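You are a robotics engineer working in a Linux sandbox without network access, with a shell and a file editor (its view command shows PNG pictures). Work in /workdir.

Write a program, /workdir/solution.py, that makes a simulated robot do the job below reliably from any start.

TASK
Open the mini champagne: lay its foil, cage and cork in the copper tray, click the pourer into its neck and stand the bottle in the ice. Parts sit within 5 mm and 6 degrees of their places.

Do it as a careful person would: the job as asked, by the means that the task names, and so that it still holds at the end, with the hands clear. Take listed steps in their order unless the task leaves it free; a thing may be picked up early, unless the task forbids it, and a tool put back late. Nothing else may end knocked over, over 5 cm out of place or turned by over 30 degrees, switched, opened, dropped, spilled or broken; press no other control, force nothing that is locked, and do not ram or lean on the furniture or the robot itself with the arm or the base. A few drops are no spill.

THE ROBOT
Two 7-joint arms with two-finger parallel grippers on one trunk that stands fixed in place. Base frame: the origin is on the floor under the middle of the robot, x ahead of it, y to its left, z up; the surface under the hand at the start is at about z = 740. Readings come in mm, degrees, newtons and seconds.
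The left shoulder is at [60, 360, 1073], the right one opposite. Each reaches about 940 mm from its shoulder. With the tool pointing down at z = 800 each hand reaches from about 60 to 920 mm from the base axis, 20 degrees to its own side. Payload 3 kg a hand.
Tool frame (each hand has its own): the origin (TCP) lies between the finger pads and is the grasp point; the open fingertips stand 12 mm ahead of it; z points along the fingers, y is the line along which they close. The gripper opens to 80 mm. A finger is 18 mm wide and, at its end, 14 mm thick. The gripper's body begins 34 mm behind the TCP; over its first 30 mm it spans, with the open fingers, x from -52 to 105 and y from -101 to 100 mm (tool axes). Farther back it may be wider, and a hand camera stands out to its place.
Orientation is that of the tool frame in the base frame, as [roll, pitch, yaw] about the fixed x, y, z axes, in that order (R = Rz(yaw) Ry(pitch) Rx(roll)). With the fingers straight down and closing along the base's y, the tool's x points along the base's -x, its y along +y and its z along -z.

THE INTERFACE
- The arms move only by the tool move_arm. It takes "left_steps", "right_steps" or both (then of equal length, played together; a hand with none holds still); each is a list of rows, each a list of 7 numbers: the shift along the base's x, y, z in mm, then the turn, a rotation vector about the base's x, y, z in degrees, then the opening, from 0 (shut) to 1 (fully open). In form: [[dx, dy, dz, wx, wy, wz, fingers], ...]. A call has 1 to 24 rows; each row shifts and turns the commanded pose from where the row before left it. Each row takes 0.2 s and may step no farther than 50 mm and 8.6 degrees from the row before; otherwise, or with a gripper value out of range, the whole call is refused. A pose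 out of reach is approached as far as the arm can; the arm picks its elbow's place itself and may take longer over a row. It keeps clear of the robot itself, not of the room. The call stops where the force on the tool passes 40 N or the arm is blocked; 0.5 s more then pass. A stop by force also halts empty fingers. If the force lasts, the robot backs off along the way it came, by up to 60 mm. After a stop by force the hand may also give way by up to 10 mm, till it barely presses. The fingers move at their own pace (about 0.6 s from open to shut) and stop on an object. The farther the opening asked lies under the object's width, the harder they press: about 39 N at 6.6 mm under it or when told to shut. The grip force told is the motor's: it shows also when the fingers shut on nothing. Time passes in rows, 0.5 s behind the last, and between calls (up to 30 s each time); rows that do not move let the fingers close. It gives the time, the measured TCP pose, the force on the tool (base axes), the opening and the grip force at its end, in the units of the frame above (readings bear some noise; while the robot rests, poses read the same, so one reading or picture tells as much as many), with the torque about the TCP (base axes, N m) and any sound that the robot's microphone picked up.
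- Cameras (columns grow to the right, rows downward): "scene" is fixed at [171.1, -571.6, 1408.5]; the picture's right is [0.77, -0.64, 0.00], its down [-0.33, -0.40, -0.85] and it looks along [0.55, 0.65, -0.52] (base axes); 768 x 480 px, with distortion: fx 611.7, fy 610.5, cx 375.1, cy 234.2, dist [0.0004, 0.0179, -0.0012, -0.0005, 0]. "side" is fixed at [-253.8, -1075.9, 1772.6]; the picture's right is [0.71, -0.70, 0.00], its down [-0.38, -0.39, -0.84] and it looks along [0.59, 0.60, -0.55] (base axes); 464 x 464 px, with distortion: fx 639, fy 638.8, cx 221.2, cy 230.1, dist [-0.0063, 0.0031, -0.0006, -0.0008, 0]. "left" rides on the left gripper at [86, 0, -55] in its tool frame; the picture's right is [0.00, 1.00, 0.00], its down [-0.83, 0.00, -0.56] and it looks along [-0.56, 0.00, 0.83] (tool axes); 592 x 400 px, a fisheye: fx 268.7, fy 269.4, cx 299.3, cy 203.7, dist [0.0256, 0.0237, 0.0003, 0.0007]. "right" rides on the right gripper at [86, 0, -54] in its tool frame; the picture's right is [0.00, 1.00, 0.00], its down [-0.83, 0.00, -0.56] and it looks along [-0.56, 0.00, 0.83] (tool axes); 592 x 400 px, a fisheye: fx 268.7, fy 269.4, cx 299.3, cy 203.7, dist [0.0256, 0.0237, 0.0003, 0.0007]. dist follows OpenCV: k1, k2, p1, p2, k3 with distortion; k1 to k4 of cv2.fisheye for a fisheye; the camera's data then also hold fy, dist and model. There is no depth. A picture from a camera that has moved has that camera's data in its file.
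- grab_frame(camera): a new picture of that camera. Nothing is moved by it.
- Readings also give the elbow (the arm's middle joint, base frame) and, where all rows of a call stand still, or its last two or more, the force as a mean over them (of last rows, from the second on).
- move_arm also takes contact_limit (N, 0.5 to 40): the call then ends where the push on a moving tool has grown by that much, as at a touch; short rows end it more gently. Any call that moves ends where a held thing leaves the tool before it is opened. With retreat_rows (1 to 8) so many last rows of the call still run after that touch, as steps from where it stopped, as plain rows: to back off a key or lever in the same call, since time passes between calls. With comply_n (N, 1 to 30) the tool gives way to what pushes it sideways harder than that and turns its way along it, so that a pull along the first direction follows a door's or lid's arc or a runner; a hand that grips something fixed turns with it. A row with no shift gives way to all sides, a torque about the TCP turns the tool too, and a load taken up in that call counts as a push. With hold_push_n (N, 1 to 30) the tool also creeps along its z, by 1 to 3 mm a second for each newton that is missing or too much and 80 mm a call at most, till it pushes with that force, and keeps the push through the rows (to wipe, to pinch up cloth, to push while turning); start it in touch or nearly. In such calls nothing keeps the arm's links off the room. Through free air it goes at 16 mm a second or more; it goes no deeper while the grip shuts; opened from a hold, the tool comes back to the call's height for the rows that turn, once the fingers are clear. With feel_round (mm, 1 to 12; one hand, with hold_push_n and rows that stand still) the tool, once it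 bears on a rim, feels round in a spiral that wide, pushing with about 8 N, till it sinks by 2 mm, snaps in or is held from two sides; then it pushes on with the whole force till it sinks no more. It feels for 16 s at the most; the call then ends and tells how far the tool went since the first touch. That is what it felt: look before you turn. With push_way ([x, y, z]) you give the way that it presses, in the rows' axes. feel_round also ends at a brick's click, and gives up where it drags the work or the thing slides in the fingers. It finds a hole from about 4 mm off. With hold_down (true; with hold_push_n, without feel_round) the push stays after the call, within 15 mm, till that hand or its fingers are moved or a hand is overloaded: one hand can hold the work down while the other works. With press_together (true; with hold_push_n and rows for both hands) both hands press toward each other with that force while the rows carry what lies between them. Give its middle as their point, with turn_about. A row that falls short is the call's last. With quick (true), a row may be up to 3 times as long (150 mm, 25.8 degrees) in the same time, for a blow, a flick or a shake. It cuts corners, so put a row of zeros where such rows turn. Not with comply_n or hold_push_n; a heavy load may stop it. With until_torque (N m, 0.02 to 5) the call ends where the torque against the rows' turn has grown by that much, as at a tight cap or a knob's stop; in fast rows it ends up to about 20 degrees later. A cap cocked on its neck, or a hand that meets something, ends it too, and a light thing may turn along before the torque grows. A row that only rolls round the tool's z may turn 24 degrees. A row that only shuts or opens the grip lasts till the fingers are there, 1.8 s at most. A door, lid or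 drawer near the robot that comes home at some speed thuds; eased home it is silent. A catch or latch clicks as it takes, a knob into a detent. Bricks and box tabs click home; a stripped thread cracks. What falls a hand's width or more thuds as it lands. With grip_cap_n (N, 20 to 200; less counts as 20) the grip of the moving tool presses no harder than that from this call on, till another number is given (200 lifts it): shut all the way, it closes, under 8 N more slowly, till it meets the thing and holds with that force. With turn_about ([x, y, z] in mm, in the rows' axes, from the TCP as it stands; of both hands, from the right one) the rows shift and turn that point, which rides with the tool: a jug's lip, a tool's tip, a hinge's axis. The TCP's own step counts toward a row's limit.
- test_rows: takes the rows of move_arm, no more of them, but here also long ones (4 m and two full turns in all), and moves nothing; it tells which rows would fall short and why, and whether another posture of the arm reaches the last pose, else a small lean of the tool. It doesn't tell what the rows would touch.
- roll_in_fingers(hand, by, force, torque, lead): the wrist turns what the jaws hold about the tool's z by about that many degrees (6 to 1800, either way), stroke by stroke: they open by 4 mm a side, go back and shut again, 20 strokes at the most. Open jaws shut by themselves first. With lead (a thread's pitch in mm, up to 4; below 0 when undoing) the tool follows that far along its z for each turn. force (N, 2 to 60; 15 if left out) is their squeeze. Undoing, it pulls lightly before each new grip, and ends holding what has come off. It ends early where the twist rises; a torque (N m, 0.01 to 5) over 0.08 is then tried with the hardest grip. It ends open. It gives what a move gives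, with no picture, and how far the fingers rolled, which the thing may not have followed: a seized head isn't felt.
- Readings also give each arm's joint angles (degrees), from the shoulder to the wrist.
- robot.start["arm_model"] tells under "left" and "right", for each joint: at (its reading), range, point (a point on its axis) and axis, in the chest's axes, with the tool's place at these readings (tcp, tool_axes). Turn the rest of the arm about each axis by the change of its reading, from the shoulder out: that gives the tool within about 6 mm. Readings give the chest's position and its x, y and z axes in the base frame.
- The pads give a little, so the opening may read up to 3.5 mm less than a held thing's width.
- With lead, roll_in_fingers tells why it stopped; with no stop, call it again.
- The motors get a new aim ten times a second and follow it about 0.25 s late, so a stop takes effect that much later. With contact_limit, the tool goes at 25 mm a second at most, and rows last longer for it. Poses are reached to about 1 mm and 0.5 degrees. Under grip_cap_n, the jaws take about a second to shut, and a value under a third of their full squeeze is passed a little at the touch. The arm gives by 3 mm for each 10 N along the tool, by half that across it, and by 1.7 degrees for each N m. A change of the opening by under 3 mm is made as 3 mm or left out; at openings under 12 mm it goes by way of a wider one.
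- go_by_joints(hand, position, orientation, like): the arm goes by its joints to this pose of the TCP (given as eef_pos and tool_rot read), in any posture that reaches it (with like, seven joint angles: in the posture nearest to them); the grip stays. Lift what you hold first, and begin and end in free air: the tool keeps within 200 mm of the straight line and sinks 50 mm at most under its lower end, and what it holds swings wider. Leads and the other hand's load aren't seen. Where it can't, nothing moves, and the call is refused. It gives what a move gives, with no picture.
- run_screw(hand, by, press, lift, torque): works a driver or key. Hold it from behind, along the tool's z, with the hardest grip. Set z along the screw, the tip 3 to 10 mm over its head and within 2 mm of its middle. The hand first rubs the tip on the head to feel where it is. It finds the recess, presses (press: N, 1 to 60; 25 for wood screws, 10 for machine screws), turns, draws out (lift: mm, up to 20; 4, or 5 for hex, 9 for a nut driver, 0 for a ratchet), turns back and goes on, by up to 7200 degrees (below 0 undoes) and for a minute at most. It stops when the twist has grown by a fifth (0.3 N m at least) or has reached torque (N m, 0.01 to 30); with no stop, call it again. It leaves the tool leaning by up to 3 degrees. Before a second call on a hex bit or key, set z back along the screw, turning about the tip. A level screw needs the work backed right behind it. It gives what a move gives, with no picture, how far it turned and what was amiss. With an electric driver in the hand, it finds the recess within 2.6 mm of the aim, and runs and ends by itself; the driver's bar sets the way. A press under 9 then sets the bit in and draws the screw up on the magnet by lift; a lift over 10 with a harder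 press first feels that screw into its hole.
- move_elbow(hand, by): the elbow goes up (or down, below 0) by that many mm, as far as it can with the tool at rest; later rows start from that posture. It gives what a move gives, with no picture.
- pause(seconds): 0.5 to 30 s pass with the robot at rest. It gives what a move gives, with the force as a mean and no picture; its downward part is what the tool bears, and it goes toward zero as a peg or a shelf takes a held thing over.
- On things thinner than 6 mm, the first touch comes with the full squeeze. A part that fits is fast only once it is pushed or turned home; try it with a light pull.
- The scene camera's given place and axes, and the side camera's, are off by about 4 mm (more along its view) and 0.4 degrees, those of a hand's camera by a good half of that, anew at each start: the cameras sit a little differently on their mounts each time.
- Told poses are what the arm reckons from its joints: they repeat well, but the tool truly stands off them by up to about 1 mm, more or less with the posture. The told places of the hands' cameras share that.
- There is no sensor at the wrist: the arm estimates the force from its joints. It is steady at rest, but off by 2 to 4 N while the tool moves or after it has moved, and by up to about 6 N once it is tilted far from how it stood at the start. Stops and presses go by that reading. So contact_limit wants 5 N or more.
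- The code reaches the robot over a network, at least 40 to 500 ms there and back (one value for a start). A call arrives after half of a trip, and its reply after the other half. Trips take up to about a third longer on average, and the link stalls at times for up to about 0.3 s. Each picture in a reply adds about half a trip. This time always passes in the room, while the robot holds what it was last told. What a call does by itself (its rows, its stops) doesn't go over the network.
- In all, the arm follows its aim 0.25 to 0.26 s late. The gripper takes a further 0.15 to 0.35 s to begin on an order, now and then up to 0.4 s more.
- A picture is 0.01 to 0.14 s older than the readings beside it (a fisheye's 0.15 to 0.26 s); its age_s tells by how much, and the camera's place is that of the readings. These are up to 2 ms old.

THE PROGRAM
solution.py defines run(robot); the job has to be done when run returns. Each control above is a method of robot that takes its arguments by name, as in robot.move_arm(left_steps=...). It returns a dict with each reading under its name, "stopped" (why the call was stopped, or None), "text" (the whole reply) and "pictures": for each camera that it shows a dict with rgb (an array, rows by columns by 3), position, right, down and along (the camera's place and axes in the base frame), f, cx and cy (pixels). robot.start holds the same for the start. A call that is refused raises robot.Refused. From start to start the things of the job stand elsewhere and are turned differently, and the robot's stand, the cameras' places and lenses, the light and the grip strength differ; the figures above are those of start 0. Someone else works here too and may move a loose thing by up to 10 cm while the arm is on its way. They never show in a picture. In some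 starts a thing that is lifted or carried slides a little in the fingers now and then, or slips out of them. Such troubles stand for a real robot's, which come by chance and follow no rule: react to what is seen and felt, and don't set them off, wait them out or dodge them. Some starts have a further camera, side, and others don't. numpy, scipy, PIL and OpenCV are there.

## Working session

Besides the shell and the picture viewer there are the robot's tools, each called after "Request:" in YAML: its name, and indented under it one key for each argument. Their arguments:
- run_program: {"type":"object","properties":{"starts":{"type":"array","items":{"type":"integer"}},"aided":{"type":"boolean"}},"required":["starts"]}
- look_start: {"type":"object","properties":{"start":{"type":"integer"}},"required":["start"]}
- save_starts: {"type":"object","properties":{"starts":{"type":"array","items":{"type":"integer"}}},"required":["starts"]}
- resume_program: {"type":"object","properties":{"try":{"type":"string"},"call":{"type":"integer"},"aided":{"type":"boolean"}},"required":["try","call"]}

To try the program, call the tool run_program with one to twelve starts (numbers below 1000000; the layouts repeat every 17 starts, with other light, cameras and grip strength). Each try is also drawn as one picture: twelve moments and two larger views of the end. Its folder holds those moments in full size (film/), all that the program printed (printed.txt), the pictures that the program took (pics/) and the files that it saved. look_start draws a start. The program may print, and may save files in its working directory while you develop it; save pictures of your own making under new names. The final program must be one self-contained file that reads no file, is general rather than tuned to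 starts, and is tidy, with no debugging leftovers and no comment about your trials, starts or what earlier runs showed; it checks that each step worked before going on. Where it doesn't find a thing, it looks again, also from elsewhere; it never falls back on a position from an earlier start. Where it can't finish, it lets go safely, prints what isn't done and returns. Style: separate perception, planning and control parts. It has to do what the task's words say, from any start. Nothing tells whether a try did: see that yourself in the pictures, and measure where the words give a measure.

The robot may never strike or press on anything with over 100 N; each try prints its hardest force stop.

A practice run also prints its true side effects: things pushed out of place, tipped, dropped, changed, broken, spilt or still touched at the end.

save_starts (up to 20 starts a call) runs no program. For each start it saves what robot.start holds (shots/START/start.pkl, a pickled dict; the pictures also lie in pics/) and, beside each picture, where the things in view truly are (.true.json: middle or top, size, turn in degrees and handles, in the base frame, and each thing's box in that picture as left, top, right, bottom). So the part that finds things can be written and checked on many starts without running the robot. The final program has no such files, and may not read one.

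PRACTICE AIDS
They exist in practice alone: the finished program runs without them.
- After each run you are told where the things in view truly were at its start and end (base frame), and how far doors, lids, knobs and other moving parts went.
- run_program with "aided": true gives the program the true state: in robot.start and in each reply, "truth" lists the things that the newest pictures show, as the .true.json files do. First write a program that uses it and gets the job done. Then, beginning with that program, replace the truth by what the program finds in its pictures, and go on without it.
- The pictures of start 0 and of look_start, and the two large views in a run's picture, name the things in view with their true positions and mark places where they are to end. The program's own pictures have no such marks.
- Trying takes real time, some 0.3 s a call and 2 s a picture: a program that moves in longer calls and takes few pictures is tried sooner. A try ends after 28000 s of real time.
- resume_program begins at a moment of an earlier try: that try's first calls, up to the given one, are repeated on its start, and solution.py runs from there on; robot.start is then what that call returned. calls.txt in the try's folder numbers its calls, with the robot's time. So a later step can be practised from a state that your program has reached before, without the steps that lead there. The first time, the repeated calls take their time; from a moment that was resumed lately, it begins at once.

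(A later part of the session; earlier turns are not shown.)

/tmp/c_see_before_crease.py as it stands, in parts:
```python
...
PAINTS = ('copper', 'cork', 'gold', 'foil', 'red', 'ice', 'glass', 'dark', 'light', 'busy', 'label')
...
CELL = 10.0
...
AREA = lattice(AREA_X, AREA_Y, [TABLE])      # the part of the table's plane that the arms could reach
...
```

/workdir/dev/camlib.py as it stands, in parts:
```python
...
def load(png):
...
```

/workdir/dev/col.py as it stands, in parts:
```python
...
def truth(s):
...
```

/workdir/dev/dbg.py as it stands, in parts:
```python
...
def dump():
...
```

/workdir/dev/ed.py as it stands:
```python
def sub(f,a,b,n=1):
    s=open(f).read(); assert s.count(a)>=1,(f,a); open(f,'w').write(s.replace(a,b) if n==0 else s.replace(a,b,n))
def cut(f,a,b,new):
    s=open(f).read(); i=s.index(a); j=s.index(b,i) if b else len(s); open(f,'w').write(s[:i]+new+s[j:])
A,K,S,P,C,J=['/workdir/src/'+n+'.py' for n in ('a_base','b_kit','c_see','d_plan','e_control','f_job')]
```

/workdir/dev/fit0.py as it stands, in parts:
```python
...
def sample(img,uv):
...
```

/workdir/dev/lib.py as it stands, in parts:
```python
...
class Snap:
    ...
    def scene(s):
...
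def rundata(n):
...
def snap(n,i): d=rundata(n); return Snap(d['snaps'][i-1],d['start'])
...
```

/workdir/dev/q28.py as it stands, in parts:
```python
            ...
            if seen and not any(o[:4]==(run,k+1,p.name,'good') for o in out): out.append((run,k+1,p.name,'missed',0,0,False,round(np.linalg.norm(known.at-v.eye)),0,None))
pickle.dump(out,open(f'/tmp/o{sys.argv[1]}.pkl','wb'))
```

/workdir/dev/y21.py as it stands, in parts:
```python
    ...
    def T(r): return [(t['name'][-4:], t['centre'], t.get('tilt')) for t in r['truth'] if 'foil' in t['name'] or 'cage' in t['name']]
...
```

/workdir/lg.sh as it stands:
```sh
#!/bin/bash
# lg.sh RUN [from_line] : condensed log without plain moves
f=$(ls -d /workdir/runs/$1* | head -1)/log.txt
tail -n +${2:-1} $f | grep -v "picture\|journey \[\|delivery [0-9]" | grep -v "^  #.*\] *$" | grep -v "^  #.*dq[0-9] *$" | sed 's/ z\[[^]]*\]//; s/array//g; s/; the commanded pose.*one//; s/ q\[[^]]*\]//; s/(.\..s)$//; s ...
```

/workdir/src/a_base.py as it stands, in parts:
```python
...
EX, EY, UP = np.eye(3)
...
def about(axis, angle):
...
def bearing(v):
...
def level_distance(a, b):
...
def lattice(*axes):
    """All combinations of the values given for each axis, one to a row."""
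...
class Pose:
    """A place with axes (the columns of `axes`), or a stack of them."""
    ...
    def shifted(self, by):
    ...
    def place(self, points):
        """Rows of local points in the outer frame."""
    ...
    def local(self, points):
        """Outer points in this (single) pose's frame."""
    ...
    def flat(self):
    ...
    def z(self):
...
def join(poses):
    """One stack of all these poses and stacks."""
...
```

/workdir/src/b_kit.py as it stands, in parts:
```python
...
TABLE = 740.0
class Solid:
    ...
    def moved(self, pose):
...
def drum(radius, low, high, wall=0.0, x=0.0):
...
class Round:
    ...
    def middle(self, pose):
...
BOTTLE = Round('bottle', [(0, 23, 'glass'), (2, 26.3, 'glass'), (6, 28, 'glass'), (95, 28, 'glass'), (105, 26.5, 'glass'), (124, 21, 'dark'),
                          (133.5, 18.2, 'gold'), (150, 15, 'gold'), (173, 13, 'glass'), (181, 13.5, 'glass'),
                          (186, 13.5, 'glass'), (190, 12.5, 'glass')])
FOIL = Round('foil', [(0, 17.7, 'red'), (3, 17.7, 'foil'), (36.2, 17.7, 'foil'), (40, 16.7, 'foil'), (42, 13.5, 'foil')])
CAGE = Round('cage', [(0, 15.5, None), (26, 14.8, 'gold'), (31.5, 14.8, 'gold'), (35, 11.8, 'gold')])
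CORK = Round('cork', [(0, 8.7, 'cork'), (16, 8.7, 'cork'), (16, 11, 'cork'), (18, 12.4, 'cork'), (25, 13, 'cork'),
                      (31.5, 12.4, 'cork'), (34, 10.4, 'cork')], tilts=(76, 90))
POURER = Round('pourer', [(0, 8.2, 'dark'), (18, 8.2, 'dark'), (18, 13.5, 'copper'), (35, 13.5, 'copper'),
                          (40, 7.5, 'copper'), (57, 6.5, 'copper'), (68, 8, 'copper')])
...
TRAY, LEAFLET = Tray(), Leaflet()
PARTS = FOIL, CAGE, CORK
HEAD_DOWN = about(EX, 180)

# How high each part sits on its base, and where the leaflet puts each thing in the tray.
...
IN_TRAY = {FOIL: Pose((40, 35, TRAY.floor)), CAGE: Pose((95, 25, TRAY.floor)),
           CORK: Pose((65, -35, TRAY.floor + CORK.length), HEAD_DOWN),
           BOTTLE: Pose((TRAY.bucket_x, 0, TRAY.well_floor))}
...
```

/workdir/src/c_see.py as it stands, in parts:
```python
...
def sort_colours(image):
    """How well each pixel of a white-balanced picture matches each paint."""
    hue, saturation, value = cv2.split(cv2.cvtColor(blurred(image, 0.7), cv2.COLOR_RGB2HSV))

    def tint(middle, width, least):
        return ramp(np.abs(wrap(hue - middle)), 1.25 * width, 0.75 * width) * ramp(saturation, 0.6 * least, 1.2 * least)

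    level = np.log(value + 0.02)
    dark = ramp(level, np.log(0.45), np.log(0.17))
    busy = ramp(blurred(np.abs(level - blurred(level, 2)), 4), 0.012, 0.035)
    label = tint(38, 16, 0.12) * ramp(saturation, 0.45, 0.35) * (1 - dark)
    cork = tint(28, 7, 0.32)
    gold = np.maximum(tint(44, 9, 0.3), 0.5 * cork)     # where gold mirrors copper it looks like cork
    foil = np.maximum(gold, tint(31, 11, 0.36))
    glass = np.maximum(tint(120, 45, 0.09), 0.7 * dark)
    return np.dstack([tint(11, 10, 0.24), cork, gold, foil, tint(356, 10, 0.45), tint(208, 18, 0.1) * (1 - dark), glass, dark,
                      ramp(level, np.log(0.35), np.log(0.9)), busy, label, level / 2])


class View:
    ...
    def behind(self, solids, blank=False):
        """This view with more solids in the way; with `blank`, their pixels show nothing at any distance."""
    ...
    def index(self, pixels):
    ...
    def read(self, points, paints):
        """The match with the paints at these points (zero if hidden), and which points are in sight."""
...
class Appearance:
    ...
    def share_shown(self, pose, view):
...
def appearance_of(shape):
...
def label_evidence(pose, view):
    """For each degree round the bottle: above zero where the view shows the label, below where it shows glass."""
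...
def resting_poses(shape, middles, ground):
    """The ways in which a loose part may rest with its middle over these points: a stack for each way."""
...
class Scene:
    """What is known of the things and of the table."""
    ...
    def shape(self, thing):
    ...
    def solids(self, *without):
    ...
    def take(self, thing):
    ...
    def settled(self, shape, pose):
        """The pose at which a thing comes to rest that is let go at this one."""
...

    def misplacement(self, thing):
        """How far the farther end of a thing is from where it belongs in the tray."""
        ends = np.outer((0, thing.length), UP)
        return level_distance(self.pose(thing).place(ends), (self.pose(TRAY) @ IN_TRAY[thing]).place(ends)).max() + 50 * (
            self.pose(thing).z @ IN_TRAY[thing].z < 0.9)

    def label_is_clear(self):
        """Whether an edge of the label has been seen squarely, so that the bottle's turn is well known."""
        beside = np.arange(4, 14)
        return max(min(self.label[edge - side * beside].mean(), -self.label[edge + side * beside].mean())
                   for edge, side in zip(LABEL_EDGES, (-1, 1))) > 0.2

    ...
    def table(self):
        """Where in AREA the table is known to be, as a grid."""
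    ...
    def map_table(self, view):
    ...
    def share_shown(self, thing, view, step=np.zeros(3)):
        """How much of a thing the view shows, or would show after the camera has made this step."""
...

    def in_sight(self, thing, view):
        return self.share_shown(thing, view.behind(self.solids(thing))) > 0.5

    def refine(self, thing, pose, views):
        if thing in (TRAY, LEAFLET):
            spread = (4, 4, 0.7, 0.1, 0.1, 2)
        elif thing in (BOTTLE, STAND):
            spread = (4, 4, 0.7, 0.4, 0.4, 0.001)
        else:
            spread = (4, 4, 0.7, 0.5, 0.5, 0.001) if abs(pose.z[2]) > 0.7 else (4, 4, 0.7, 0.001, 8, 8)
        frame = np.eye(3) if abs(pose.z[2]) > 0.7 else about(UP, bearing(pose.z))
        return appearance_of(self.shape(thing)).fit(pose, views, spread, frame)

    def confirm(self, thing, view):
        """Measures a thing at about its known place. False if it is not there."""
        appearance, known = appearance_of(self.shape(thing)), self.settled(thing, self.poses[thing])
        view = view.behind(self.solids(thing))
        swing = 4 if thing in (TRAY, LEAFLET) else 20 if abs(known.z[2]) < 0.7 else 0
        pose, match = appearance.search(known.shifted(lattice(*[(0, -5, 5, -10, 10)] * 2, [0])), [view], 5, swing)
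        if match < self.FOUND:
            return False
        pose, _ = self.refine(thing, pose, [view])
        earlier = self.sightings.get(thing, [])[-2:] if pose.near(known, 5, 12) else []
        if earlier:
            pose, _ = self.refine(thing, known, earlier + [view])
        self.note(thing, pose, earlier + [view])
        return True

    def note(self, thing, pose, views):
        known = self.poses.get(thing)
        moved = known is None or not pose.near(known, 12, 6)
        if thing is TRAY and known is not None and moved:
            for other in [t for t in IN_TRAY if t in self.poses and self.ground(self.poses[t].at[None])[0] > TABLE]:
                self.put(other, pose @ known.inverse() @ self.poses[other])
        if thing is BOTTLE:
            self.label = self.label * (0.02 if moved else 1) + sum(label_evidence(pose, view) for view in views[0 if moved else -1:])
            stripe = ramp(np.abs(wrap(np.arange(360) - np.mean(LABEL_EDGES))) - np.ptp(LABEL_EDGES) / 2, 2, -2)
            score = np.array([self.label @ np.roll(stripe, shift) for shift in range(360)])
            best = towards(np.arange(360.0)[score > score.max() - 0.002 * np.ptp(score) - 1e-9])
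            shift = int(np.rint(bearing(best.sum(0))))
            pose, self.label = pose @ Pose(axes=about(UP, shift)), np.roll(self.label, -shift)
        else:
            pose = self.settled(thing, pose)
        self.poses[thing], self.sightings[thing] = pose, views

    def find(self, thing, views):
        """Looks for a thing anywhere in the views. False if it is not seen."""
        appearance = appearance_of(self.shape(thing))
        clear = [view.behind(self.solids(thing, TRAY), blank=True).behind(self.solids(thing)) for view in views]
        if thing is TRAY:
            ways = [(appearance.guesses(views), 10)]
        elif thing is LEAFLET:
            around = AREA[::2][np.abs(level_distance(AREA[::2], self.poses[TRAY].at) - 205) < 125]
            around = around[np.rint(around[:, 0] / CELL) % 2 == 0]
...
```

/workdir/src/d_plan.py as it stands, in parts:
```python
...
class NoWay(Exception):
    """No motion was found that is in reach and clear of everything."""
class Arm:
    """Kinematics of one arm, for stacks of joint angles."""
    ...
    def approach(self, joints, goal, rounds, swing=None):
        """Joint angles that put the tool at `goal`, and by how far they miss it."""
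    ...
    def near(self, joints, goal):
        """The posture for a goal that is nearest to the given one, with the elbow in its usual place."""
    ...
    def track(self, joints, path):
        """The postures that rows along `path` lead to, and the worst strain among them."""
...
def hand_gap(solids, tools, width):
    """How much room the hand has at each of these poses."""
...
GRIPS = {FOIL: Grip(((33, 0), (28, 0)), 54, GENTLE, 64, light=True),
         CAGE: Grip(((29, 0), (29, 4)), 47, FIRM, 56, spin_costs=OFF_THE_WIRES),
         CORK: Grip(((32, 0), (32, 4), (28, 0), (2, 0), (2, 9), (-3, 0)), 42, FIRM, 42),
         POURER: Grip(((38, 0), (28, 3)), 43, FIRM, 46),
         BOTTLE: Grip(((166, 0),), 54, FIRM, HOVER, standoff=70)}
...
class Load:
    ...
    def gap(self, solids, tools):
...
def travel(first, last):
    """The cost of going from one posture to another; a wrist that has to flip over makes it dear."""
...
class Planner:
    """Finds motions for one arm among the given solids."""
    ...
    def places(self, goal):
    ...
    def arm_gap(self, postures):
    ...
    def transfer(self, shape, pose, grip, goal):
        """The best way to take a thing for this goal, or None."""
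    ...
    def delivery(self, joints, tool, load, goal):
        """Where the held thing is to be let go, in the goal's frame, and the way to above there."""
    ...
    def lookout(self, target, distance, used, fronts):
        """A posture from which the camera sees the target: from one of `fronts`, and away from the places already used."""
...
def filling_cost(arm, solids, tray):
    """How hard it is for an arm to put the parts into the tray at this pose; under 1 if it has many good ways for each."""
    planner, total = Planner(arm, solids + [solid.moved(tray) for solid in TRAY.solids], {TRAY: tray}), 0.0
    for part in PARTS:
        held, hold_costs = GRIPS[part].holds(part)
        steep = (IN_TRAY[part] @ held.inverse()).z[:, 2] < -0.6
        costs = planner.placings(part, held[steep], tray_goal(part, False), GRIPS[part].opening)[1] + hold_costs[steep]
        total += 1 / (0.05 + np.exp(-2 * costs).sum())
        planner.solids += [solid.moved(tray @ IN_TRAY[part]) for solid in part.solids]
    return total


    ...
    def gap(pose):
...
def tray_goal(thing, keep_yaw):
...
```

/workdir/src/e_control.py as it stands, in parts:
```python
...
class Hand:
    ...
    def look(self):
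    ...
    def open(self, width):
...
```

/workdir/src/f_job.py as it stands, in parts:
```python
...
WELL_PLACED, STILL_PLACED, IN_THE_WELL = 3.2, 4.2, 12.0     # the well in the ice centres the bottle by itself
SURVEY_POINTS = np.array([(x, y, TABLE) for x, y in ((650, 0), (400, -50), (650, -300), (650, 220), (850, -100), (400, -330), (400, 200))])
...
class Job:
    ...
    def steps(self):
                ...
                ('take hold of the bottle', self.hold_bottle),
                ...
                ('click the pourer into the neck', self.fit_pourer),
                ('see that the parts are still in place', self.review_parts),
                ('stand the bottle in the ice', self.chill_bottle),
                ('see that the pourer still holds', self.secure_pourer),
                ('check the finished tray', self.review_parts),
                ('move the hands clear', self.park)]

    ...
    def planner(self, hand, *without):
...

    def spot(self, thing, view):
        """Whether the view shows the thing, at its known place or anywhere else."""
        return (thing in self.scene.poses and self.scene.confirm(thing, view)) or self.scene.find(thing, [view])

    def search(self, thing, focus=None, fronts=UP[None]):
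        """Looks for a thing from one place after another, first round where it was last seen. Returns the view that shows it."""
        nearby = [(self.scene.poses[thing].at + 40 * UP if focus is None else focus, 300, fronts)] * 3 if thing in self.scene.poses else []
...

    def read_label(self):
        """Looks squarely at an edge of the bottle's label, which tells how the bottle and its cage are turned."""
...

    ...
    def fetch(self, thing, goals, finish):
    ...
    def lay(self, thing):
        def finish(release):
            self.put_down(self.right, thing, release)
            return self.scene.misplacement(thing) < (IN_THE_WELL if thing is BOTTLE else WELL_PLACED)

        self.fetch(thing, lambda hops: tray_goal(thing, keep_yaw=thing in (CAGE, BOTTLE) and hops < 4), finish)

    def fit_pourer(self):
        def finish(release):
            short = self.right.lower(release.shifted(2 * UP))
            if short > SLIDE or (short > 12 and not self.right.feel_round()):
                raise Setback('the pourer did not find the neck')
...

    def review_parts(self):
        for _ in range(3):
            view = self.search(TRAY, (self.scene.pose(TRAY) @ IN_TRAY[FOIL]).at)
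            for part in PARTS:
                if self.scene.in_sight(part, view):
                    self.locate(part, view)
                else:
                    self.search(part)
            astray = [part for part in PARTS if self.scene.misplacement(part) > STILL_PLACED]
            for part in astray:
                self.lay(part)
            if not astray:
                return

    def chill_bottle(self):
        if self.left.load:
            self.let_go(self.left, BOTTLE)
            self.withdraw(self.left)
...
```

```bash
cd /workdir/dev && export OMP_NUM_THREADS=1 OPENBLAS_NUM_THREADS=1 && cat > /tmp/e.py <<'E'
from ed import *
sub(K,"PARTS = FOIL, CAGE, CORK\n","PARTS = FOIL, CAGE, CORK\nSMALL = (*PARTS, POURER)      # these may come to rest any way up\n")
sub(S,"busy, label, level / 2])","busy, label, level / 2]).astype(np.float32)")
cut(S,"    def misplacement(self, thing):","    def label_is_clear",'''    def misplacement(self, thing):
        """How far the farther end of a thing is from its place. The tray is measured in the same views, so that their errors cancel."""
        tray, ends = self.poses[TRAY], np.outer((0, thing.length), UP)
        views = [view for view in self.sightings.get(thing, []) if self.in_sight(TRAY, view)]
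        if views:
            tray = self.refine(TRAY, tray, self.past_others(TRAY, views))[0]
        offsets = tray.local(self.pose(thing).place(ends)) - IN_TRAY[thing].place(ends)
        return np.linalg.norm(offsets * (1, 1, 0.3), axis=1).max()

''')
cut(S,"    def in_sight(self, thing, view):","    def refine(",'''    def past_others(self, thing, views):
        return [view.behind(self.solids(thing)) for view in views]

    def in_sight(self, thing, view):
        return self.share_shown(thing, *self.past_others(thing, [view])) > 0.5

''')
cut(S,"    def confirm(self, thing, view):","    def note(",'''    def search_near(self, thing, views):
        """The pose close to its known one at which a thing best matches the views, and that match."""
        known = self.settled(thing, self.poses[thing])
        swing = 4 if thing in (TRAY, LEAFLET) else 20 if abs(known.z[2]) < 0.7 else 0
        return appearance_of(self.shape(thing)).search(known.shifted(lattice(*[(0, -5, 5, -10, 10)] * 2, [0])), views, 5, swing)

    def confirm(self, thing, view):
        """Measures a thing at about its known place. False if it is not there."""
        known, clear = self.settled(thing, self.poses[thing]), self.past_others(thing, [view])
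        pose, match = self.search_near(thing, clear)
        if match < self.FOUND:
            return False
        pose, _ = self.refine(thing, pose, clear)
        earlier = self.sightings.get(thing, [])[-2:] if pose.near(known, 5, 12) else []
        if earlier:
            pose, _ = self.refine(thing, known, self.past_others(thing, earlier) + clear)
        self.note(thing, pose, earlier + [view])
        return True

''')
sub(S,"""            self.label = self.label * (0.02 if moved else 1) + sum(label_evidence(pose, view) for view in views[0 if moved else -1:])
""","""            fresh = self.past_others(thing, views if moved else views[-1:])
            self.label = self.label * (0.02 if moved else 1) + sum(label_evidence(pose, view) for view in fresh)
""")
cut(S,"    def find(self, thing, views):",None,'''    def guesses(self, thing, views):
        """Poses from which to search for a thing: a stack for each way that it may rest, with the turn to try round them."""
        if thing is TRAY:
            return [(appearance_of(TRAY).guesses(views), 10)]
        if thing is LEAFLET:
            around = AREA[::2][np.abs(level_distance(AREA[::2], self.poses[TRAY].at) - 205) < 125]
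            around = around[np.rint(around[:, 0] / CELL) % 2 == 0]
            facing = bearing(around - self.poses[TRAY].at)[:, None] - 90 + np.arange(-60, 61, 8)
            return [(Pose(around[:, None], about(UP, facing)).flat(), 8)]
        if thing not in SMALL:
            return [(Pose(AREA), 0)]
        on_table = distance_transform_edt(~binary_fill_holes(self.table())).ravel() * CELL < 60
        middles = (AREA[on_table, None] + lattice(*[(0, CELL / 2)] * 2, [0])).reshape(-1, 3)
        ground = self.ground(middles)
        probes = middles[:, None] + (ground[:, None] - TABLE + np.array([14, 30]))[..., None] * UP
        likely = np.argsort(-sum(view.read(probes, PAINTS.index(thing.paints[-1]))[0].max(1) for view in views))[:600]
        return list(zip(resting_poses(thing, middles[likely], ground[likely]), (0, 0, 20)))

    def find(self, thing, views):
        """Looks for a thing anywhere in the views. False if it is not seen; a small one has to be seen from two places."""
        appearance = appearance_of(self.shape(thing))
        clear = self.past_others(thing, [view.behind(self.solids(thing, TRAY), blank=True) for view in views])
        rough = [(*appearance.search(guesses, clear, 22 if thing is LEAFLET else CELL, swing), 0.0)
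                 for guesses, swing in self.guesses(thing, clear)]
        if thing in SMALL and thing in self.poses:
            rough.append((*self.search_near(thing, clear), 0.1))
        found = []
        for pose, _, credit in [way for way in rough if way[1] > self.FOUND]:
            pose, support = self.refine(thing, pose, clear)
            match = appearance.match(pose[None], clear)[0]
            witnesses = sum(appearance.match(pose[None], [view])[0] > self.FOUND for view in clear)
            if support > 0.4 and (thing not in SMALL or (witnesses > 1 and support > 0.5 and match > 0.6)):
                found.append((support + match + credit, pose))
        if found:
            self.note(thing, max(found, key=lambda way: way[0])[1], views)
        return bool(found)

''')
cut(J,"    def spot(self, thing, view):","    def read_label",'''    def spot(self, thing, *views):
        """Whether the last view shows the thing at its known place, or else anywhere."""
        if thing in self.scene.poses and self.scene.confirm(thing, views[-1]):
            return True
        return thing not in SMALL and self.scene.find(thing, views)

    def search(self, thing, focus=None, fronts=UP[None]):
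        """Looks for a thing from one place after another, first round where it was last seen. Returns the view that shows it."""
        nearby = [(self.scene.poses[thing].at + 30 * UP if focus is None else focus, 300, fronts)] * 3 if thing in self.scene.poses else []
        views = []
        for target, distance, fronts in nearby + [(point, 450, UP[None]) for point in SURVEY_POINTS]:
            try:
                self.travel(self.right, self.planner(self.right).lookout(target, distance, [view.eye for view in views], fronts))
            except (NoWay, Setback):
                continue
            views.append(self.look(self.right))
            found = self.scene.find(thing, views[-4:]) if thing in SMALL else self.spot(thing, views[-1])
            if TRAY in self.scene.poses:
                self.scene.map_table(views[-1])
            if found:
                return views[-1]
        raise NoWay(f'the {thing.name} is nowhere to be seen')

    def locate(self, thing, view):
        if not self.spot(thing, view):
            self.search(thing)

    def is_placed(self, thing):
        """Whether a thing that was just seen is in its place. In doubt, it is looked at from other sides."""
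        sure, limit = (IN_THE_WELL, IN_THE_WELL) if thing is BOTTLE else (WELL_PLACED, STILL_PLACED)
        if self.scene.misplacement(thing) < sure:
            return True
        self.search(thing)
        return self.scene.misplacement(thing) < limit

''')
sub(J,'''    def spot(self, thing, *views):
        """Whether the last view shows the thing at its known place, or else anywhere."""
        if thing in self.scene.poses and self.scene.confirm(thing, views[-1]):
            return True
        return thing not in SMALL and self.scene.find(thing, views)
''','''    def spot(self, thing, view):
        """Whether the view shows the thing at its known place or, if it is large enough to tell, anywhere else."""
        if thing in self.scene.poses and self.scene.confirm(thing, view):
            return True
        return thing not in SMALL and self.scene.find(thing, [view])
''')
sub(J,"            return self.scene.misplacement(thing) < (IN_THE_WELL if thing is BOTTLE else WELL_PLACED)","            return self.is_placed(thing)")
cut(J,"            for part in PARTS:\n                if self.scene.in_sight","            for part in astray",'''            for part in PARTS:
                self.locate(part, view)
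            astray = [part for part in PARTS if not self.is_placed(part)]
''')
E
PYTHONPATH=. python /tmp/e.py; cat > q29.py <<'E'
exec(open('lib.py').read())
import random,itertools
random.seed(int(sys.argv[1])); out=[]
runs=[(40,s) for s in (110,112,113,114,116,117,119,120,121)]+[(48,s) for s in (111,112,113,118,122,125)]
rec=[]
_r=Scene.refine
def r(self,thing,pose,views):
    p,s=_r(self,thing,pose,views); rec.append((round(p.z[2],1),round(s,2),round(appearance_of(self.shape(thing)).match(p[None],views)[0],2))); return p,s
Scene.refine=r
for run in runs[int(sys.argv[1])::2]:
    S=rundata(run)['snaps']; sn={}
    for p in PARTS:
        c=[]
        for k,x in enumerate(S):
            if x['side']=='right' and p.name in x['poses'] and p.name in x['truth'] and not x['load']:
                s=sn.setdefault(k,snap(run,k+1)); sc=s.scene()
                if sc.in_sight(p,s.view) and np.linalg.norm(s.view.eye-s.truth[p.name]['centre'])<420: c.append(k)
        pairs=[(a,b) for a,b in itertools.combinations(c,2) if np.allclose(sn[a].truth[p.name]['centre'],sn[b].truth[p.name]['centre'],atol=1) and np.linalg.norm(sn[a].view.eye-sn[b].view.eye)>110 and set(S[a]['poses'])==set(S[b]['poses'])]
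        for a,b in random.sample(pairs,min(len(pairs),4)):
            sc=sn[b].scene(); t=sn[b].truth[p.name]; known=sc.poses[p]; V=[sn[a].view,sn[b].view]
            sc.take(p); rec.clear(); ok=sc.find(p,V)
            e=np.linalg.norm((p.middle(sc.poses[p])-t['centre'])[:2]) if ok else -1
            good=ok and e<5 and sc.poses[p].z@known.z>.8
            out.append((run,a+1,b+1,p.name,'good' if good else 'wrong' if ok else 'missed',round(e,1),round(known.z[2],1),[tuple(map(float,x)) for x in rec]))
            sc=sn[b].scene(); sc.take(p); V=[v.behind([drum(30,-25,25).moved(Pose(t['centre']))],blank=True) for v in V]; rec.clear()
            if sc.find(p,V): out.append((run,a+1,b+1,p.name,'false',sc.poses[p].at.round(),0,[tuple(map(float,x)) for x in rec]))
pickle.dump(out,open(f'/tmp/o{sys.argv[1]}.pkl','wb'))
E
time (python q29.py 0 & python q29.py 1; wait); cat > /tmp/s.py <<'E'
import pickle,numpy as np,collections
O=pickle.load(open('/tmp/o0.pkl','rb'))+pickle.load(open('/tmp/o1.pkl','rb'))
print(collections.Counter((o[3],o[4]) for o in O))
for o in O:
    if o[4]!='good': print(*o)
E
python /tmp/s.py
```

```text
Counter({('cork', 'good'): 51, ('foil', 'good'): 48, ('cage', 'good'): 29, ('cage', 'missed'): 26, ('foil', 'missed'): 7, ('cork', 'wrong'): 5, ('foil', 'wrong'): 1, ('cage', 'false'): 1, ('cage', 'wrong'): 1})
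(40, 110) 19 22 foil wrong 11.5 1.0 [(1.0, 0.84, 0.99), (-1.0, 0.67, 0.97), (0.3, 0.54, 0.98)]
(40, 110) 19 24 foil missed -1 1.0 [(1.0, 0.82, 0.97), (-1.0, 0.43, 0.57), (-0.1, 0.38, 0.96)]
(40, 110) 17 19 foil missed -1 1.0 [(1.0, 0.6, 0.92), (-1.0, 0.6, 0.88), (0.1, 0.52, 0.97)]
(40, 110) 17 30 cage missed -1 1.0 [(1.0, 0.76, 0.75), (-1.0, 0.49, 0.44), (0.0, 0.54, 0.96)]
(40, 110) 17 24 cage missed -1 1.0 [(1.0, 0.58, 0.66), (-1.0, 0.42, 0.43), (-0.0, 0.63, 0.94)]
(40, 113) 18 31 foil missed -1 1.0 [(1.0, 0.78, 0.98), (-1.0, 0.84, 0.35), (-0.0, 0.43, 0.95)]
(40, 113) 25 30 cage missed -1 1.0 [(1.0, 0.82, 0.99), (-1.0, 0.72, 0.91), (-0.1, 0.4, 0.8)]
(40, 113) 18 22 cage missed -1 1.0 [(1.0, 0.76, 0.79), (0.0, 0.19, 0.89)]
(40, 113) 22 25 cage missed -1 1.0 [(1.0, 0.82, 0.99), (-1.0, 0.72, 0.91), (-0.1, 0.4, 0.8)]
(40, 113) 18 31 cage missed -1 1.0 [(1.0, 0.81, 0.99), (-1.0, 0.77, 0.82), (0.0, 0.61, 0.93)]
(40, 116) 24 28 foil missed -1 1.0 [(1.0, 0.67, 0.88), (-1.0, 0.39, 0.87), (0.0, 0.47, 0.93)]
(40, 116) 24 28 cage missed -1 1.0 [(1.0, 0.81, 0.86), (0.0, 0.39, 0.7)]
(40, 119) 20 24 cage missed -1 1.0 [(1.0, 0.76, 0.8), (-1.0, 0.55, 0.12), (-0.0, 0.33, 0.87)]
(40, 119) 20 37 cage missed -1 1.0 [(1.0, 0.67, 0.9), (-0.1, 0.56, 0.86)]
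(40, 121) 21 23 cage missed -1 1.0 [(1.0, 0.8, 1.0), (-1.0, 0.77, 0.87), (-0.1, 0.29, 0.95)]
(48, 112) 22 39 foil missed -1 1.0 [(1.0, 0.86, 0.92), (-1.0, 0.3, 0.57), (0.1, 0.44, 0.94)]
(48, 112) 22 39 cage missed -1 1.0 [(1.0, 0.74, 0.62), (-1.0, 0.55, 0.58), (-0.1, 0.73, 0.59)]
(48, 112) 22 39 cage false [ 772. -564.  740.] 0 [(1.0, 0.55, 0.61), (-1.0, 0.55, 0.58), (-0.1, 0.52, 0.61)]
(48, 112) 27 38 cage wrong 5.0 1.0 [(1.0, 0.67, 0.86), (-1.0, 0.52, 0.47), (0.0, 0.63, 0.97)]
(48, 118) 28 31 cage missed -1 1.0 [(1.0, 0.78, 1.0), (-1.0, 0.78, 0.8), (-0.1, 0.26, 0.79)]
(48, 118) 29 36 cage missed -1 1.0 [(1.0, 0.94, 0.98), (-1.0, 0.9, 0.95), (0.0, 0.32, 0.47)]
(48, 118) 29 32 cage missed -1 1.0 [(1.0, 0.94, 0.98), (-1.0, 0.73, 0.41), (0.0, 0.32, 0.34)]
(48, 125) 21 30 cage missed -1 1.0 [(1.0, 0.3, 0.47), (-1.0, 0.58, 0.53), (-0.0, 0.35, 0.67)]
(48, 125) 21 24 cage missed -1 1.0 [(1.0, 0.4, 0.48), (-1.0, 0.58, 0.53), (0.0, 0.46, 0.67)]
(40, 112) 32 45 foil missed -1 1.0 [(1.0, 0.46, 0.79), (0.0, 0.39, 0.7)]
(40, 112) 23 46 cage missed -1 1.0 [(1.0, 0.37, 0.64), (-1.0, 0.3, 0.57), (-0.2, 0.5, 0.21)]
(40, 112) 20 24 cage missed -1 1.0 [(1.0, 0.74, 0.64), (-1.0, 0.46, 0.49), (-0.0, 0.45, 0.65)]
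(40, 112) 32 45 cork wrong 1.1 -1.0 [(1.0, 0.75, 0.94), (-1.0, 0.69, 0.93), (0.1, 0.65, 0.7)]
(40, 112) 29 54 cork wrong 1.1 -1.0 [(1.0, 0.91, 0.97), (-1.0, 0.76, 0.95), (0.2, 0.79, 0.67)]
(40, 114) 25 27 cage missed -1 1.0 [(1.0, 0.65, 0.67), (-1.0, 0.71, 0.68), (0.1, 0.52, 0.64)]
(40, 117) 20 29 cork wrong 1.5 -1.0 [(1.0, 0.6, 0.97), (-1.0, 0.68, 0.53), (0.1, 0.49, 0.77)]
(40, 117) 20 28 cork wrong 1.2 -1.0 [(1.0, 0.65, 0.98), (-1.0, 0.61, 0.77), (0.2, 0.63, 0.6)]
(40, 120) 17 18 foil missed -1 1.0 [(1.0, 0.77, 0.96), (-1.0, 0.28, 0.8), (-0.1, 0.44, 0.91)]
(40, 120) 21 46 cage missed -1 1.0 [(1.0, 0.76, 0.96), (-1.0, 0.75, 0.76), (-0.1, 0.34, 0.87)]
(40, 120) 18 46 cage missed -1 1.0 [(1.0, 0.76, 0.96), (-1.0, 0.75, 0.76), (-0.1, 0.34, 0.87)]
(48, 113) 23 25 cage missed -1 1.0 [(1.0, 0.58, -0.15), (-1.0, 0.52, 0.64), (-0.2, 0.49, 0.06)]
(48, 113) 25 28 cage missed -1 1.0 [(1.0, 0.74, 0.83), (-1.0, 0.52, 0.64), (-0.2, 0.42, 0.57)]
(48, 113) 25 51 cage missed -1 1.0 [(1.0, 0.76, 0.99), (-1.0, 0.7, 0.72), (-0.1, 0.21, 0.85)]
(48, 122) 32 36 cage missed -1 1.0 [(1.0, 0.32, 0.46), (-1.0, 0.4, 0.56), (0.0, 0.53, 0.64)]
(48, 122) 25 31 cage missed -1 1.0 [(1.0, 0.38, 0.5), (-1.0, 0.34, 0.5), (-0.0, 0.5, 0.72)]
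(48, 122) 31 38 cork wrong 8.4 -1.0 [(1.0, 0.53, 0.71), (-1.0, 0.65, 0.69), (0.4, 0.51, 0.77)]
real	2m8.739s
user	3m45.964s
sys	0m4.:00s
```

```bash
cd /workdir/dev && cat > /tmp/e.py <<'E'
from ed import *
sub(S,"rough.append((*self.search_near(thing, clear), 0.1))","rough.append((*self.search_near(thing, clear), 0.25))")
sub(J,'''        self.fetch(thing, lambda hops: tray_goal(thing, keep_yaw=thing in (CAGE, BOTTLE) and hops < 4), finish)
''','''        try:
            self.fetch(thing, lambda hops: tray_goal(thing, keep_yaw=thing in (CAGE, BOTTLE) and hops < 4), finish)
        except NoWay:
            if thing is BOTTLE or thing not in self.scene.poses:    # a part that lies somewhere does not hold up the rest
                raise
''')
cut(J,"    def review_parts(self):","    def chill_bottle",'''    def review_parts(self):
        """Puts right the parts that are not in their places, and returns those that still are not."""
        for tries_left in (2, 1, 0):
            view = self.search(TRAY, (self.scene.pose(TRAY) @ IN_TRAY[FOIL]).at)
            for part in PARTS:
                self.locate(part, view)
            astray = [part for part in PARTS if not self.is_placed(part)]
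            if not (astray and tries_left):
                return astray
            for part in astray:
                self.lay(part)

    def check_tray(self):
        if astray := self.review_parts():
            raise NoWay(f'these are not in their places: {", ".join(part.name for part in astray)}')

''')
sub(J,"('check the finished tray', self.review_parts)","('see that the parts are in place', self.check_tray)")
sub(J,"('see that the parts are still in place', self.review_parts)","('put right what has been moved in the tray', self.review_parts)")
E
PYTHONPATH=. python /tmp/e.py; cd ..; grep -n "approach bottle" runs/048_start113/log.txt | cut -c1-120; ./lg.sh 048_start113 | awk '/snap/{f=1} f' | grep -v "label_is\|touch\|^ #.* 1 " | head -90
```

```text
24:    approach bottle cost 1.6 pick [668.9 194.9 822.6] h118 t-90 l-0 anchor None (13.2s)
55:    approach bottle cost 4.2 pick [585.  158.4 822.8] h80 t-90 l-0 anchor None (2.1s)
302:    approach bottle cost 2.6 pick [578.9 132.3 906.2] h-57 t-60 l-0 anchor tray (4.2s)
333:    approach bottle cost 2.5 pick [577.6 133.4 906.2] h-52 t-60 l-0 anchor tray (3.6s)
365:    approach bottle cost 2.5 pick [574.9 133.7 906.2] h-51 t-60 l-0 anchor tray (3.3s)
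397:    approach bottle cost 2.5 pick [576.9 134.3 906.2] h-50 t-60 l0 anchor tray (3.4s)
428:    approach bottle cost 0.8 pick [577.5 132.4 906.3] h-80 t-60 l-0 anchor tray (1.6s)
 #192 438s r 10 {'hold_push_n': 21} [580.4 133.9 949.3] h-136 t-1 l0 F[-2.9 -0.1 20. ] w25.6 heard: snap
 confirm tray True [765.8 -70.9 740. ] y-95.4 ERR [ -0.2 0.1 -48. ] yaw -0.4 tilt 0.0/0 
 confirm foil True [ 798.6 -114.5 744. ] y14.8 ERR [ 0.6 -0.5 0.3] yaw 26.8 tilt 0.0/0 
 confirm cage True [ 782.9 -168.8 744. ] y-95.3 ERR [-0.1 -0.8 0.5] yaw -2.3 tilt 0.0/0 
 confirm cork True [ 725.7 -133. 778. ] y24.6 ERR [-0.3 0. 0. ] yaw -5.4 tilt 180.0/180 
 misplacement foil 1.8 
 misplacement cage 1.5 
 misplacement cork 1.1 
 !! pourer MOVED by [-1. 1. -2.] now [578. 133. 946.] yaw -76.0 tilt 0
 confirm bottle True [578.6 132. 740.3] y23.3 ERR [ 0.6 -0.9 0.3] yaw 0.3 tilt 0.1/0 
 confirm bottle True [578.6 131.7 740.3] y23.3 ERR [ 0.6 -1.1 0.3] yaw 0.3 tilt 0.1/0 
 confirm bottle True [578.7 131.7 740.2] y23.3 ERR [ 0.8 -0.9 0.2] yaw 0.3 tilt 0.2/0 
 approach bottle cost 2.6 pick [578.9 132.3 906.2] h-57 t-60 l-0 anchor tray 
 delivery raised NoWay('there is no clear way to put down the bottle') 
 carry raised NoWay('there is no clear way to put down the bottle') 
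 carry [578.6 132. 906. ] h-50 t-60 l-0 
 lower 10.8 
 confirm bottle True [577.8 133. 740.3] y30.1 ERR [ 0.8 -0.9 0.3] yaw 2.1 tilt 0.1/0 
 confirm bottle True [577.6 133.1 740.2] y29.1 ERR [ 0.5 -0.7 0.2] yaw 1.1 tilt 0.1/0 
 confirm bottle True [577.6 133. 740.2] y28.1 ERR [ 0.6 -0.7 0.2] yaw 0.1 tilt 0.1/0 
 approach bottle cost 2.5 pick [577.6 133.4 906.2] h-52 t-60 l-0 anchor tray 
 delivery raised NoWay('there is no clear way to put down the bottle') 
 carry raised NoWay('there is no clear way to put down the bottle') 
 carry [578.2 133.6 906. ] h-50 t-60 l-0 
 lower 12.4 
 confirm bottle True [575.4 133.4 740.3] y30.0 ERR [ 1.3 -0.5 0.3] yaw 2.0 tilt 0.1/0 
 confirm bottle True [575.1 133.5 740.2] y29.0 ERR [ 1. -0.4 0.2] yaw 1.0 tilt 0.1/0 
 confirm bottle True [575.1 133.4 740.2] y29.0 ERR [ 1. -0.4 0.2] yaw 1.0 tilt 0.1/0 
 approach bottle cost 2.5 pick [574.9 133.7 906.2] h-51 t-60 l-0 anchor tray 
 !! bottle MOVED by [ 0. -1. 10.] now [574. 133. 845.] yaw 28.0 tilt 0
 !! pourer MOVED by [ 0. -1. 10.] now [574. 133. 956.] yaw -71.0 tilt 0
 delivery raised NoWay('there is no clear way to put down the bottle') 
 carry raised NoWay('there is no clear way to put down the bottle') 
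 carry [574.1 133.2 906. ] h-50 t-60 l-0 
 lower 1.4 
 confirm bottle True [577.5 134.1 740.4] y29.9 ERR [1.3 0.1 0.4] yaw 0.9 tilt 0.1/0 
 confirm bottle True [577.2 134.3 740.3] y29.9 ERR [1. 0.3 0.3] yaw 0.9 tilt 0.1/0 
 confirm bottle True [577.2 134.1 740.2] y29.9 ERR [1. 0.2 0.2] yaw 0.9 tilt 0.1/0 
 approach bottle cost 2.5 pick [576.9 134.3 906.2] h-50 t-60 l0 anchor tray 
 !! bottle MOVED by [ 1. 0. 10.] now [577. 134. 845.] yaw 29.0 tilt 0
 !! pourer MOVED by [ 1. 0. 10.] now [577. 134. 956.] yaw -70.0 tilt 0
 delivery raised NoWay('there is no clear way to put down the bottle') 
 carry raised NoWay('there is no clear way to put down the bottle') 
 carry [576.7 134. 906. ] h-50 t-60 l-0 
 lower 0.1 
 confirm bottle True [577.6 131.7 740.4] y29.8 ERR [ 0.5 -0.9 0.4] yaw -0.2 tilt 0.2/0 
 confirm bottle True [577.4 132. 740.4] y29.8 ERR [ 0.4 -0.8 0.4] yaw -0.2 tilt 0.2/0 
 confirm bottle True [577.5 131.9 740.4] y29.8 ERR [ 0.5 -0.8 0.4] yaw -0.2 tilt 0.1/0 
 approach bottle cost 0.8 pick [577.5 132.4 906.3] h-80 t-60 l-0 anchor tray 
 !! bottle MOVED by [ 0. -1. 10.] now [577. 132. 845.] yaw 30.0 tilt 0
 !! pourer MOVED by [ 0. -1. 10.] now [577. 132. 956.] yaw -70.0 tilt 0
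 confirm tray True [766. -71.1 740. ] y-95.3 ERR [ 0. -0.1 -48. ] yaw -0.3 tilt 0.0/0 
 carry [771.1 -16.3 922. ] h-105 t-60 l0 
 lower 0.3 
 confirm bottle True [771.4 -17.6 756.4] y4.7 ERR [-0.2 -1.1 0.4] yaw 1.7 tilt 0.4/0 
 misplacement bottle 1.3 
 confirm tray True [765.8 -70.5 740. ] y-95.5 ERR [ -0.2 0.5 -48. ] yaw -0.5 tilt 0.0/0 
 confirm foil True [ 798.6 -114.5 744. ] y14.8 ERR [ 0.6 -0.5 0.3] yaw 26.8 tilt 0.0/0 
 confirm cage True [ 783. -168.8 744. ] y-95.3 ERR [-0. -0.8 0.5] yaw -2.3 tilt 0.0/0 
 confirm cork True [ 725.7 -132.9 778. ] y24.6 ERR [-0.3 0.1 0. ] yaw -5.4 tilt 180.0/180 
 misplacement foil 1.9 
 misplacement cage 1.8 
 misplacement cork 1.4 
SCORE foil 0.6/z765/t0 cage 0.4/z761/t0 cork 0.6/z761/t180 bottle 1.2/z851/t0 yaws 2 98 pourer z962
```

```bash
cd /workdir; sed -n 292,318p runs/048_start113/log.txt | cut -c1-190; grep -n "delivery raised" runs/04[08]*/log.txt | cut -c1-120; sed -n 20,34p runs/048_start116/log.txt | cut -c1-190
```

```text
  #213 475s r 2  [459.2  32.3 921.1] h40 t25 l0 F[-0.4  0.1  4. ] w42.6 q[ 43  10   0 141 -16   4  18]  
  #215 picture 34 right
    confirm bottle True [578.6 131.7 740.3] y23.3 z[0. 0. 1.] ERR [ 0.6 -1.1  0.3] yaw 0.3 tilt 0.1/0 (0.2s)
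    label_is_clear True (0.0s)
  #216 481s r 1  [459.1  32.2 921.2] h40 t25 l0 F[-0.5  0.2  3.4] w53.6 q[ 43  10   0 141 -16   4  18]  
    journey [30] (0.2s)
  #217 487s r 24  [588.4  73.7 982. ] h-42 t-47 l0 F[ 0.1 -0.2  0.9] w53.6 q[23 39  6 79 40 83 58]  
  #218 489s r 6  [612.4  81.7 941.1] h-57 t-60 l0 F[1.1 1.  1.6] w53.6 q[19 44  9 82 55 75 57]  
  #220 picture 35 right
    confirm bottle True [578.7 131.7 740.2] y23.3 z[0. 0. 1.] ERR [ 0.8 -0.9  0.2] yaw 0.3 tilt 0.2/0 (0.3s)
    approach bottle cost 2.6 pick [578.9 132.3 906.2] h-57 t-60 l-0 anchor tray (4.2s)
  #221 494s r 14 {'contact_limit': 7.0} [578.6 131.9 905.7] h-57 t-60 l-0 F[0.3 0.9 1.5] w53.6 q[22 46 11 84 57 69 56]  
  #222 496s r 1 {'grip_cap_n': 200} [578.6 131.8 905.9] h-57 t-60 l-0 F[0.9 0.6 1.7] w28.7 q[22 46 11 84 57 69 56]  
  #223 497s r 1 {'grip_cap_n': 200} [578.6 131.8 905.9] h-57 t-60 l-0 F[0.9 0.7 1.8] w28.7 q[22 46 11 84 57 69 56]  
  #224 499s r 4  [578.6 132.  916.9] h-57 t-60 l-0 F[0.6 0.5 0.9] w27.4 q[22 45 12 84 57 69 57]  
    delivery raised NoWay('there is no clear way to put down the bottle') (0.2s)
    carry raised NoWay('there is no clear way to put down the bottle') (0.2s)
    delivery 1 (0.1s)
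  #225 500s r 1  [578.2 131.9 919.3] h-50 t-60 l-0 F[ 0.6  1.7 -4.5] w27.2 q[22 49 11 78 52 76 57]  
  #226 501s r 1  [578.4 132.  921.1] h-50 t-60 l-0 F[ 0.9  1.8 -2.5] w27.2 q[22 48 11 78 53 76 57]  
    carry [578.6 132.  906. ] h-50 t-60 l-0 (0.1s)
  #227 503s r 14 {'contact_limit': 5} [578.4 132.2 916.9] h-50 t-60 l-0 F[ 0.5  0.7 -3.8] w27.2 q[22 49 11 78 53 76 57]  stopped in row 8 (right hand): the force on the tool changed by as mu
  #228 505s r 11 {'contact_limit': 5} [578.1 132.4 916.8] h-50 t-60 l-0 F[ 0.4  2.6 -3.9] w27.2 q[22 49 11 78 52 76 57]  stopped in row 3 (right hand): the force on the tool changed by as mu
    lower 10.8 (0.0s)
  #229 506s r 1  [578.2 132.4 917. ] h-50 t-60 l-0 F[-0.4  2.5 -0.2] w54.1 q[22 49 11 78 52 76 57]  
  #230 508s r 6  [616.9  85.9 951.4] h-50 t-60 l-0 F[-1.7  1.4  0.2] w54.1 q[18 49 10 73 50 83 58]  
  #232 picture 36 right
runs/040_start112/log.txt:377:    delivery raised NoWay('there is no clear way to put down the bottle') (0.0s)
runs/040_start112/log.txt:418:    delivery raised NoWay('there is no clear way to put down the bottle') (0.0s)
runs/040_start116/log.txt:31:    delivery raised NoWay('there is no clear way to put down the bottle') (0.6s)
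runs/040_start116/log.txt:56:    delivery raised NoWay('there is no clear way to put down the bottle') (0.7s)
runs/048_start113/log.txt:307:    delivery raised NoWay('there is no clear way to put down the bottle') (0.2s)
runs/048_start113/log.txt:339:    delivery raised NoWay('there is no clear way to put down the bottle') (0.2s)
runs/048_start113/log.txt:373:    delivery raised NoWay('there is no clear way to put down the bottle') (0.1s)
runs/048_start113/log.txt:404:    delivery raised NoWay('there is no clear way to put down the bottle') (0.1s)
runs/048_start116/log.txt:29:    delivery raised NoWay('there is no clear way to put down the bottle') (0.9s)
  #18 picture 6 left
    confirm bottle True [728.8  74.1 741.7] y-167.0 z[ 0. -0.  1.] ERR [-0.7 -0.   1.7] yaw 0.0 tilt 0.3/0 (0.4s)
    approach bottle cost 1.7 pick [728.8  74.9 824.7] h113 t-90 l0 anchor None (0.9s)
  #19 43s l 1  [699.9 143.9 825.3] h113 t-90 l0 F[ 0.1 -0.8 -1. ] w80.0 q[ 15  49 -12 107 121  85  25]  
  #20 47s l 15 {'contact_limit': 7.0} [728.1  74.4 825.1] h113 t-90 l0 F[-0.1 -0.3 -1.8] w80.0 q[ 18  53  -8  98 125  77  28]  
  #21 48s l 1 {'grip_cap_n': 200} [728.4  74.5 825.4] h113 t-90 l0 F[ 0.3 -0.9 -2.2] w55.0 q[ 18  53  -8  98 125  78  28]  
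  #22 49s l 1 {'grip_cap_n': 200} [728.4  74.5 825.4] h113 t-90 l0 F[ 0.4 -0.8 -2.1] w55.0 q[ 18  53  -8  98 125  78  28]  
    !! bottle MOVED by [-2.  0.  4.] now [728.  74. 839.] yaw -167.0 tilt 0
  #23 50s l 2  [727.7  74.9 829.1] h113 t-90 l0 F[ 0.8 -1.5 -5.5] w55.0 q[ 18  52  -8  98 124  77  28]  
    delivery raised NoWay('there is no clear way to put down the bottle') (0.9s)
    carry raised NoWay('there is no clear way to put down the bottle') (0.9s)
    delivery 1 (0.2s)
  #24 52s l 1  [727.9  75.5 839. ] h110 t-90 l0 F[-0.5 -1.6 -5.8] w55.0 q[ 18  52  -8  98 122  79  30]  
  #25 53s l 1  [727.6  75.5 838.2] h110 t-90 l-0 F[ 0.  -1.4 -5.9] w55.0 q[ 18  52  -8  98 122  79  29]  
    carry [727.4  75.8 823. ] h110 t-90 l-0 (0.3s)
```

```bash
cd /workdir/dev && export OMP_NUM_THREADS=1 OPENBLAS_NUM_THREADS=1 && cat > q30.py <<'E'
exec(open('lib.py').read())
s=snap((48,113),36); sc=snap((48,113),35).scene(); s=snap((48,113),35); arm=Arm(s.st,'right')
pose=sc.poses[BOTTLE]; shape=sc.shape(BOTTLE)
pl=Planner(arm,sc.solids(BOTTLE)+s.other,sc.poses); goal=tray_goal(BOTTLE,True)
t=pl.transfer(shape,pose,GRIPS[BOTTLE],goal); print(t.cost,t.pick.at,bearing(t.pick.axes[:,1])-90,t.posture)
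_f=Planner.follow
def f(self,joints,path,width,load=None,spare=0.):
    r=_f(self,joints,path,width,load,spare)
    if path:
        ps,c=self.arm.track(joints,path); T=join(path)
        print(len(path),round(T.at[:,2].max()),'cost',round(r[0],2),'track',round(c,2), '' if ps is None else (round(hand_gap(self.solids,T,width).min(),1),round(self.arm_gap(ps).min(),1),load and round(load.gap(self.solids,T).min(),1),ps[-1].round()))
    return r
Planner.follow=f
for q in (t.posture,np.array([19,44,9,82,55,75,57.])):
    lifted=t.pick.shifted(25*UP); q=arm.approach(q,lifted,10)[0]; print('from',q)
    try: print(len(pl.delivery(q,lifted,t.load,goal)[1]))
    except NoWay as e: print(e)
E
python q30.py
```

```text
Traceback (most recent call last):
  File "/workdir/dev/q30.py", line 5, in <module>
    t=pl.transfer(shape,pose,GRIPS[BOTTLE],goal); print(t.cost,t.pick.at,bearing(t.pick.axes[:,1])-90,t.posture)
                                                        ^^^^^^
AttributeError: 'NoneType' object has no attribute 'cost'
```

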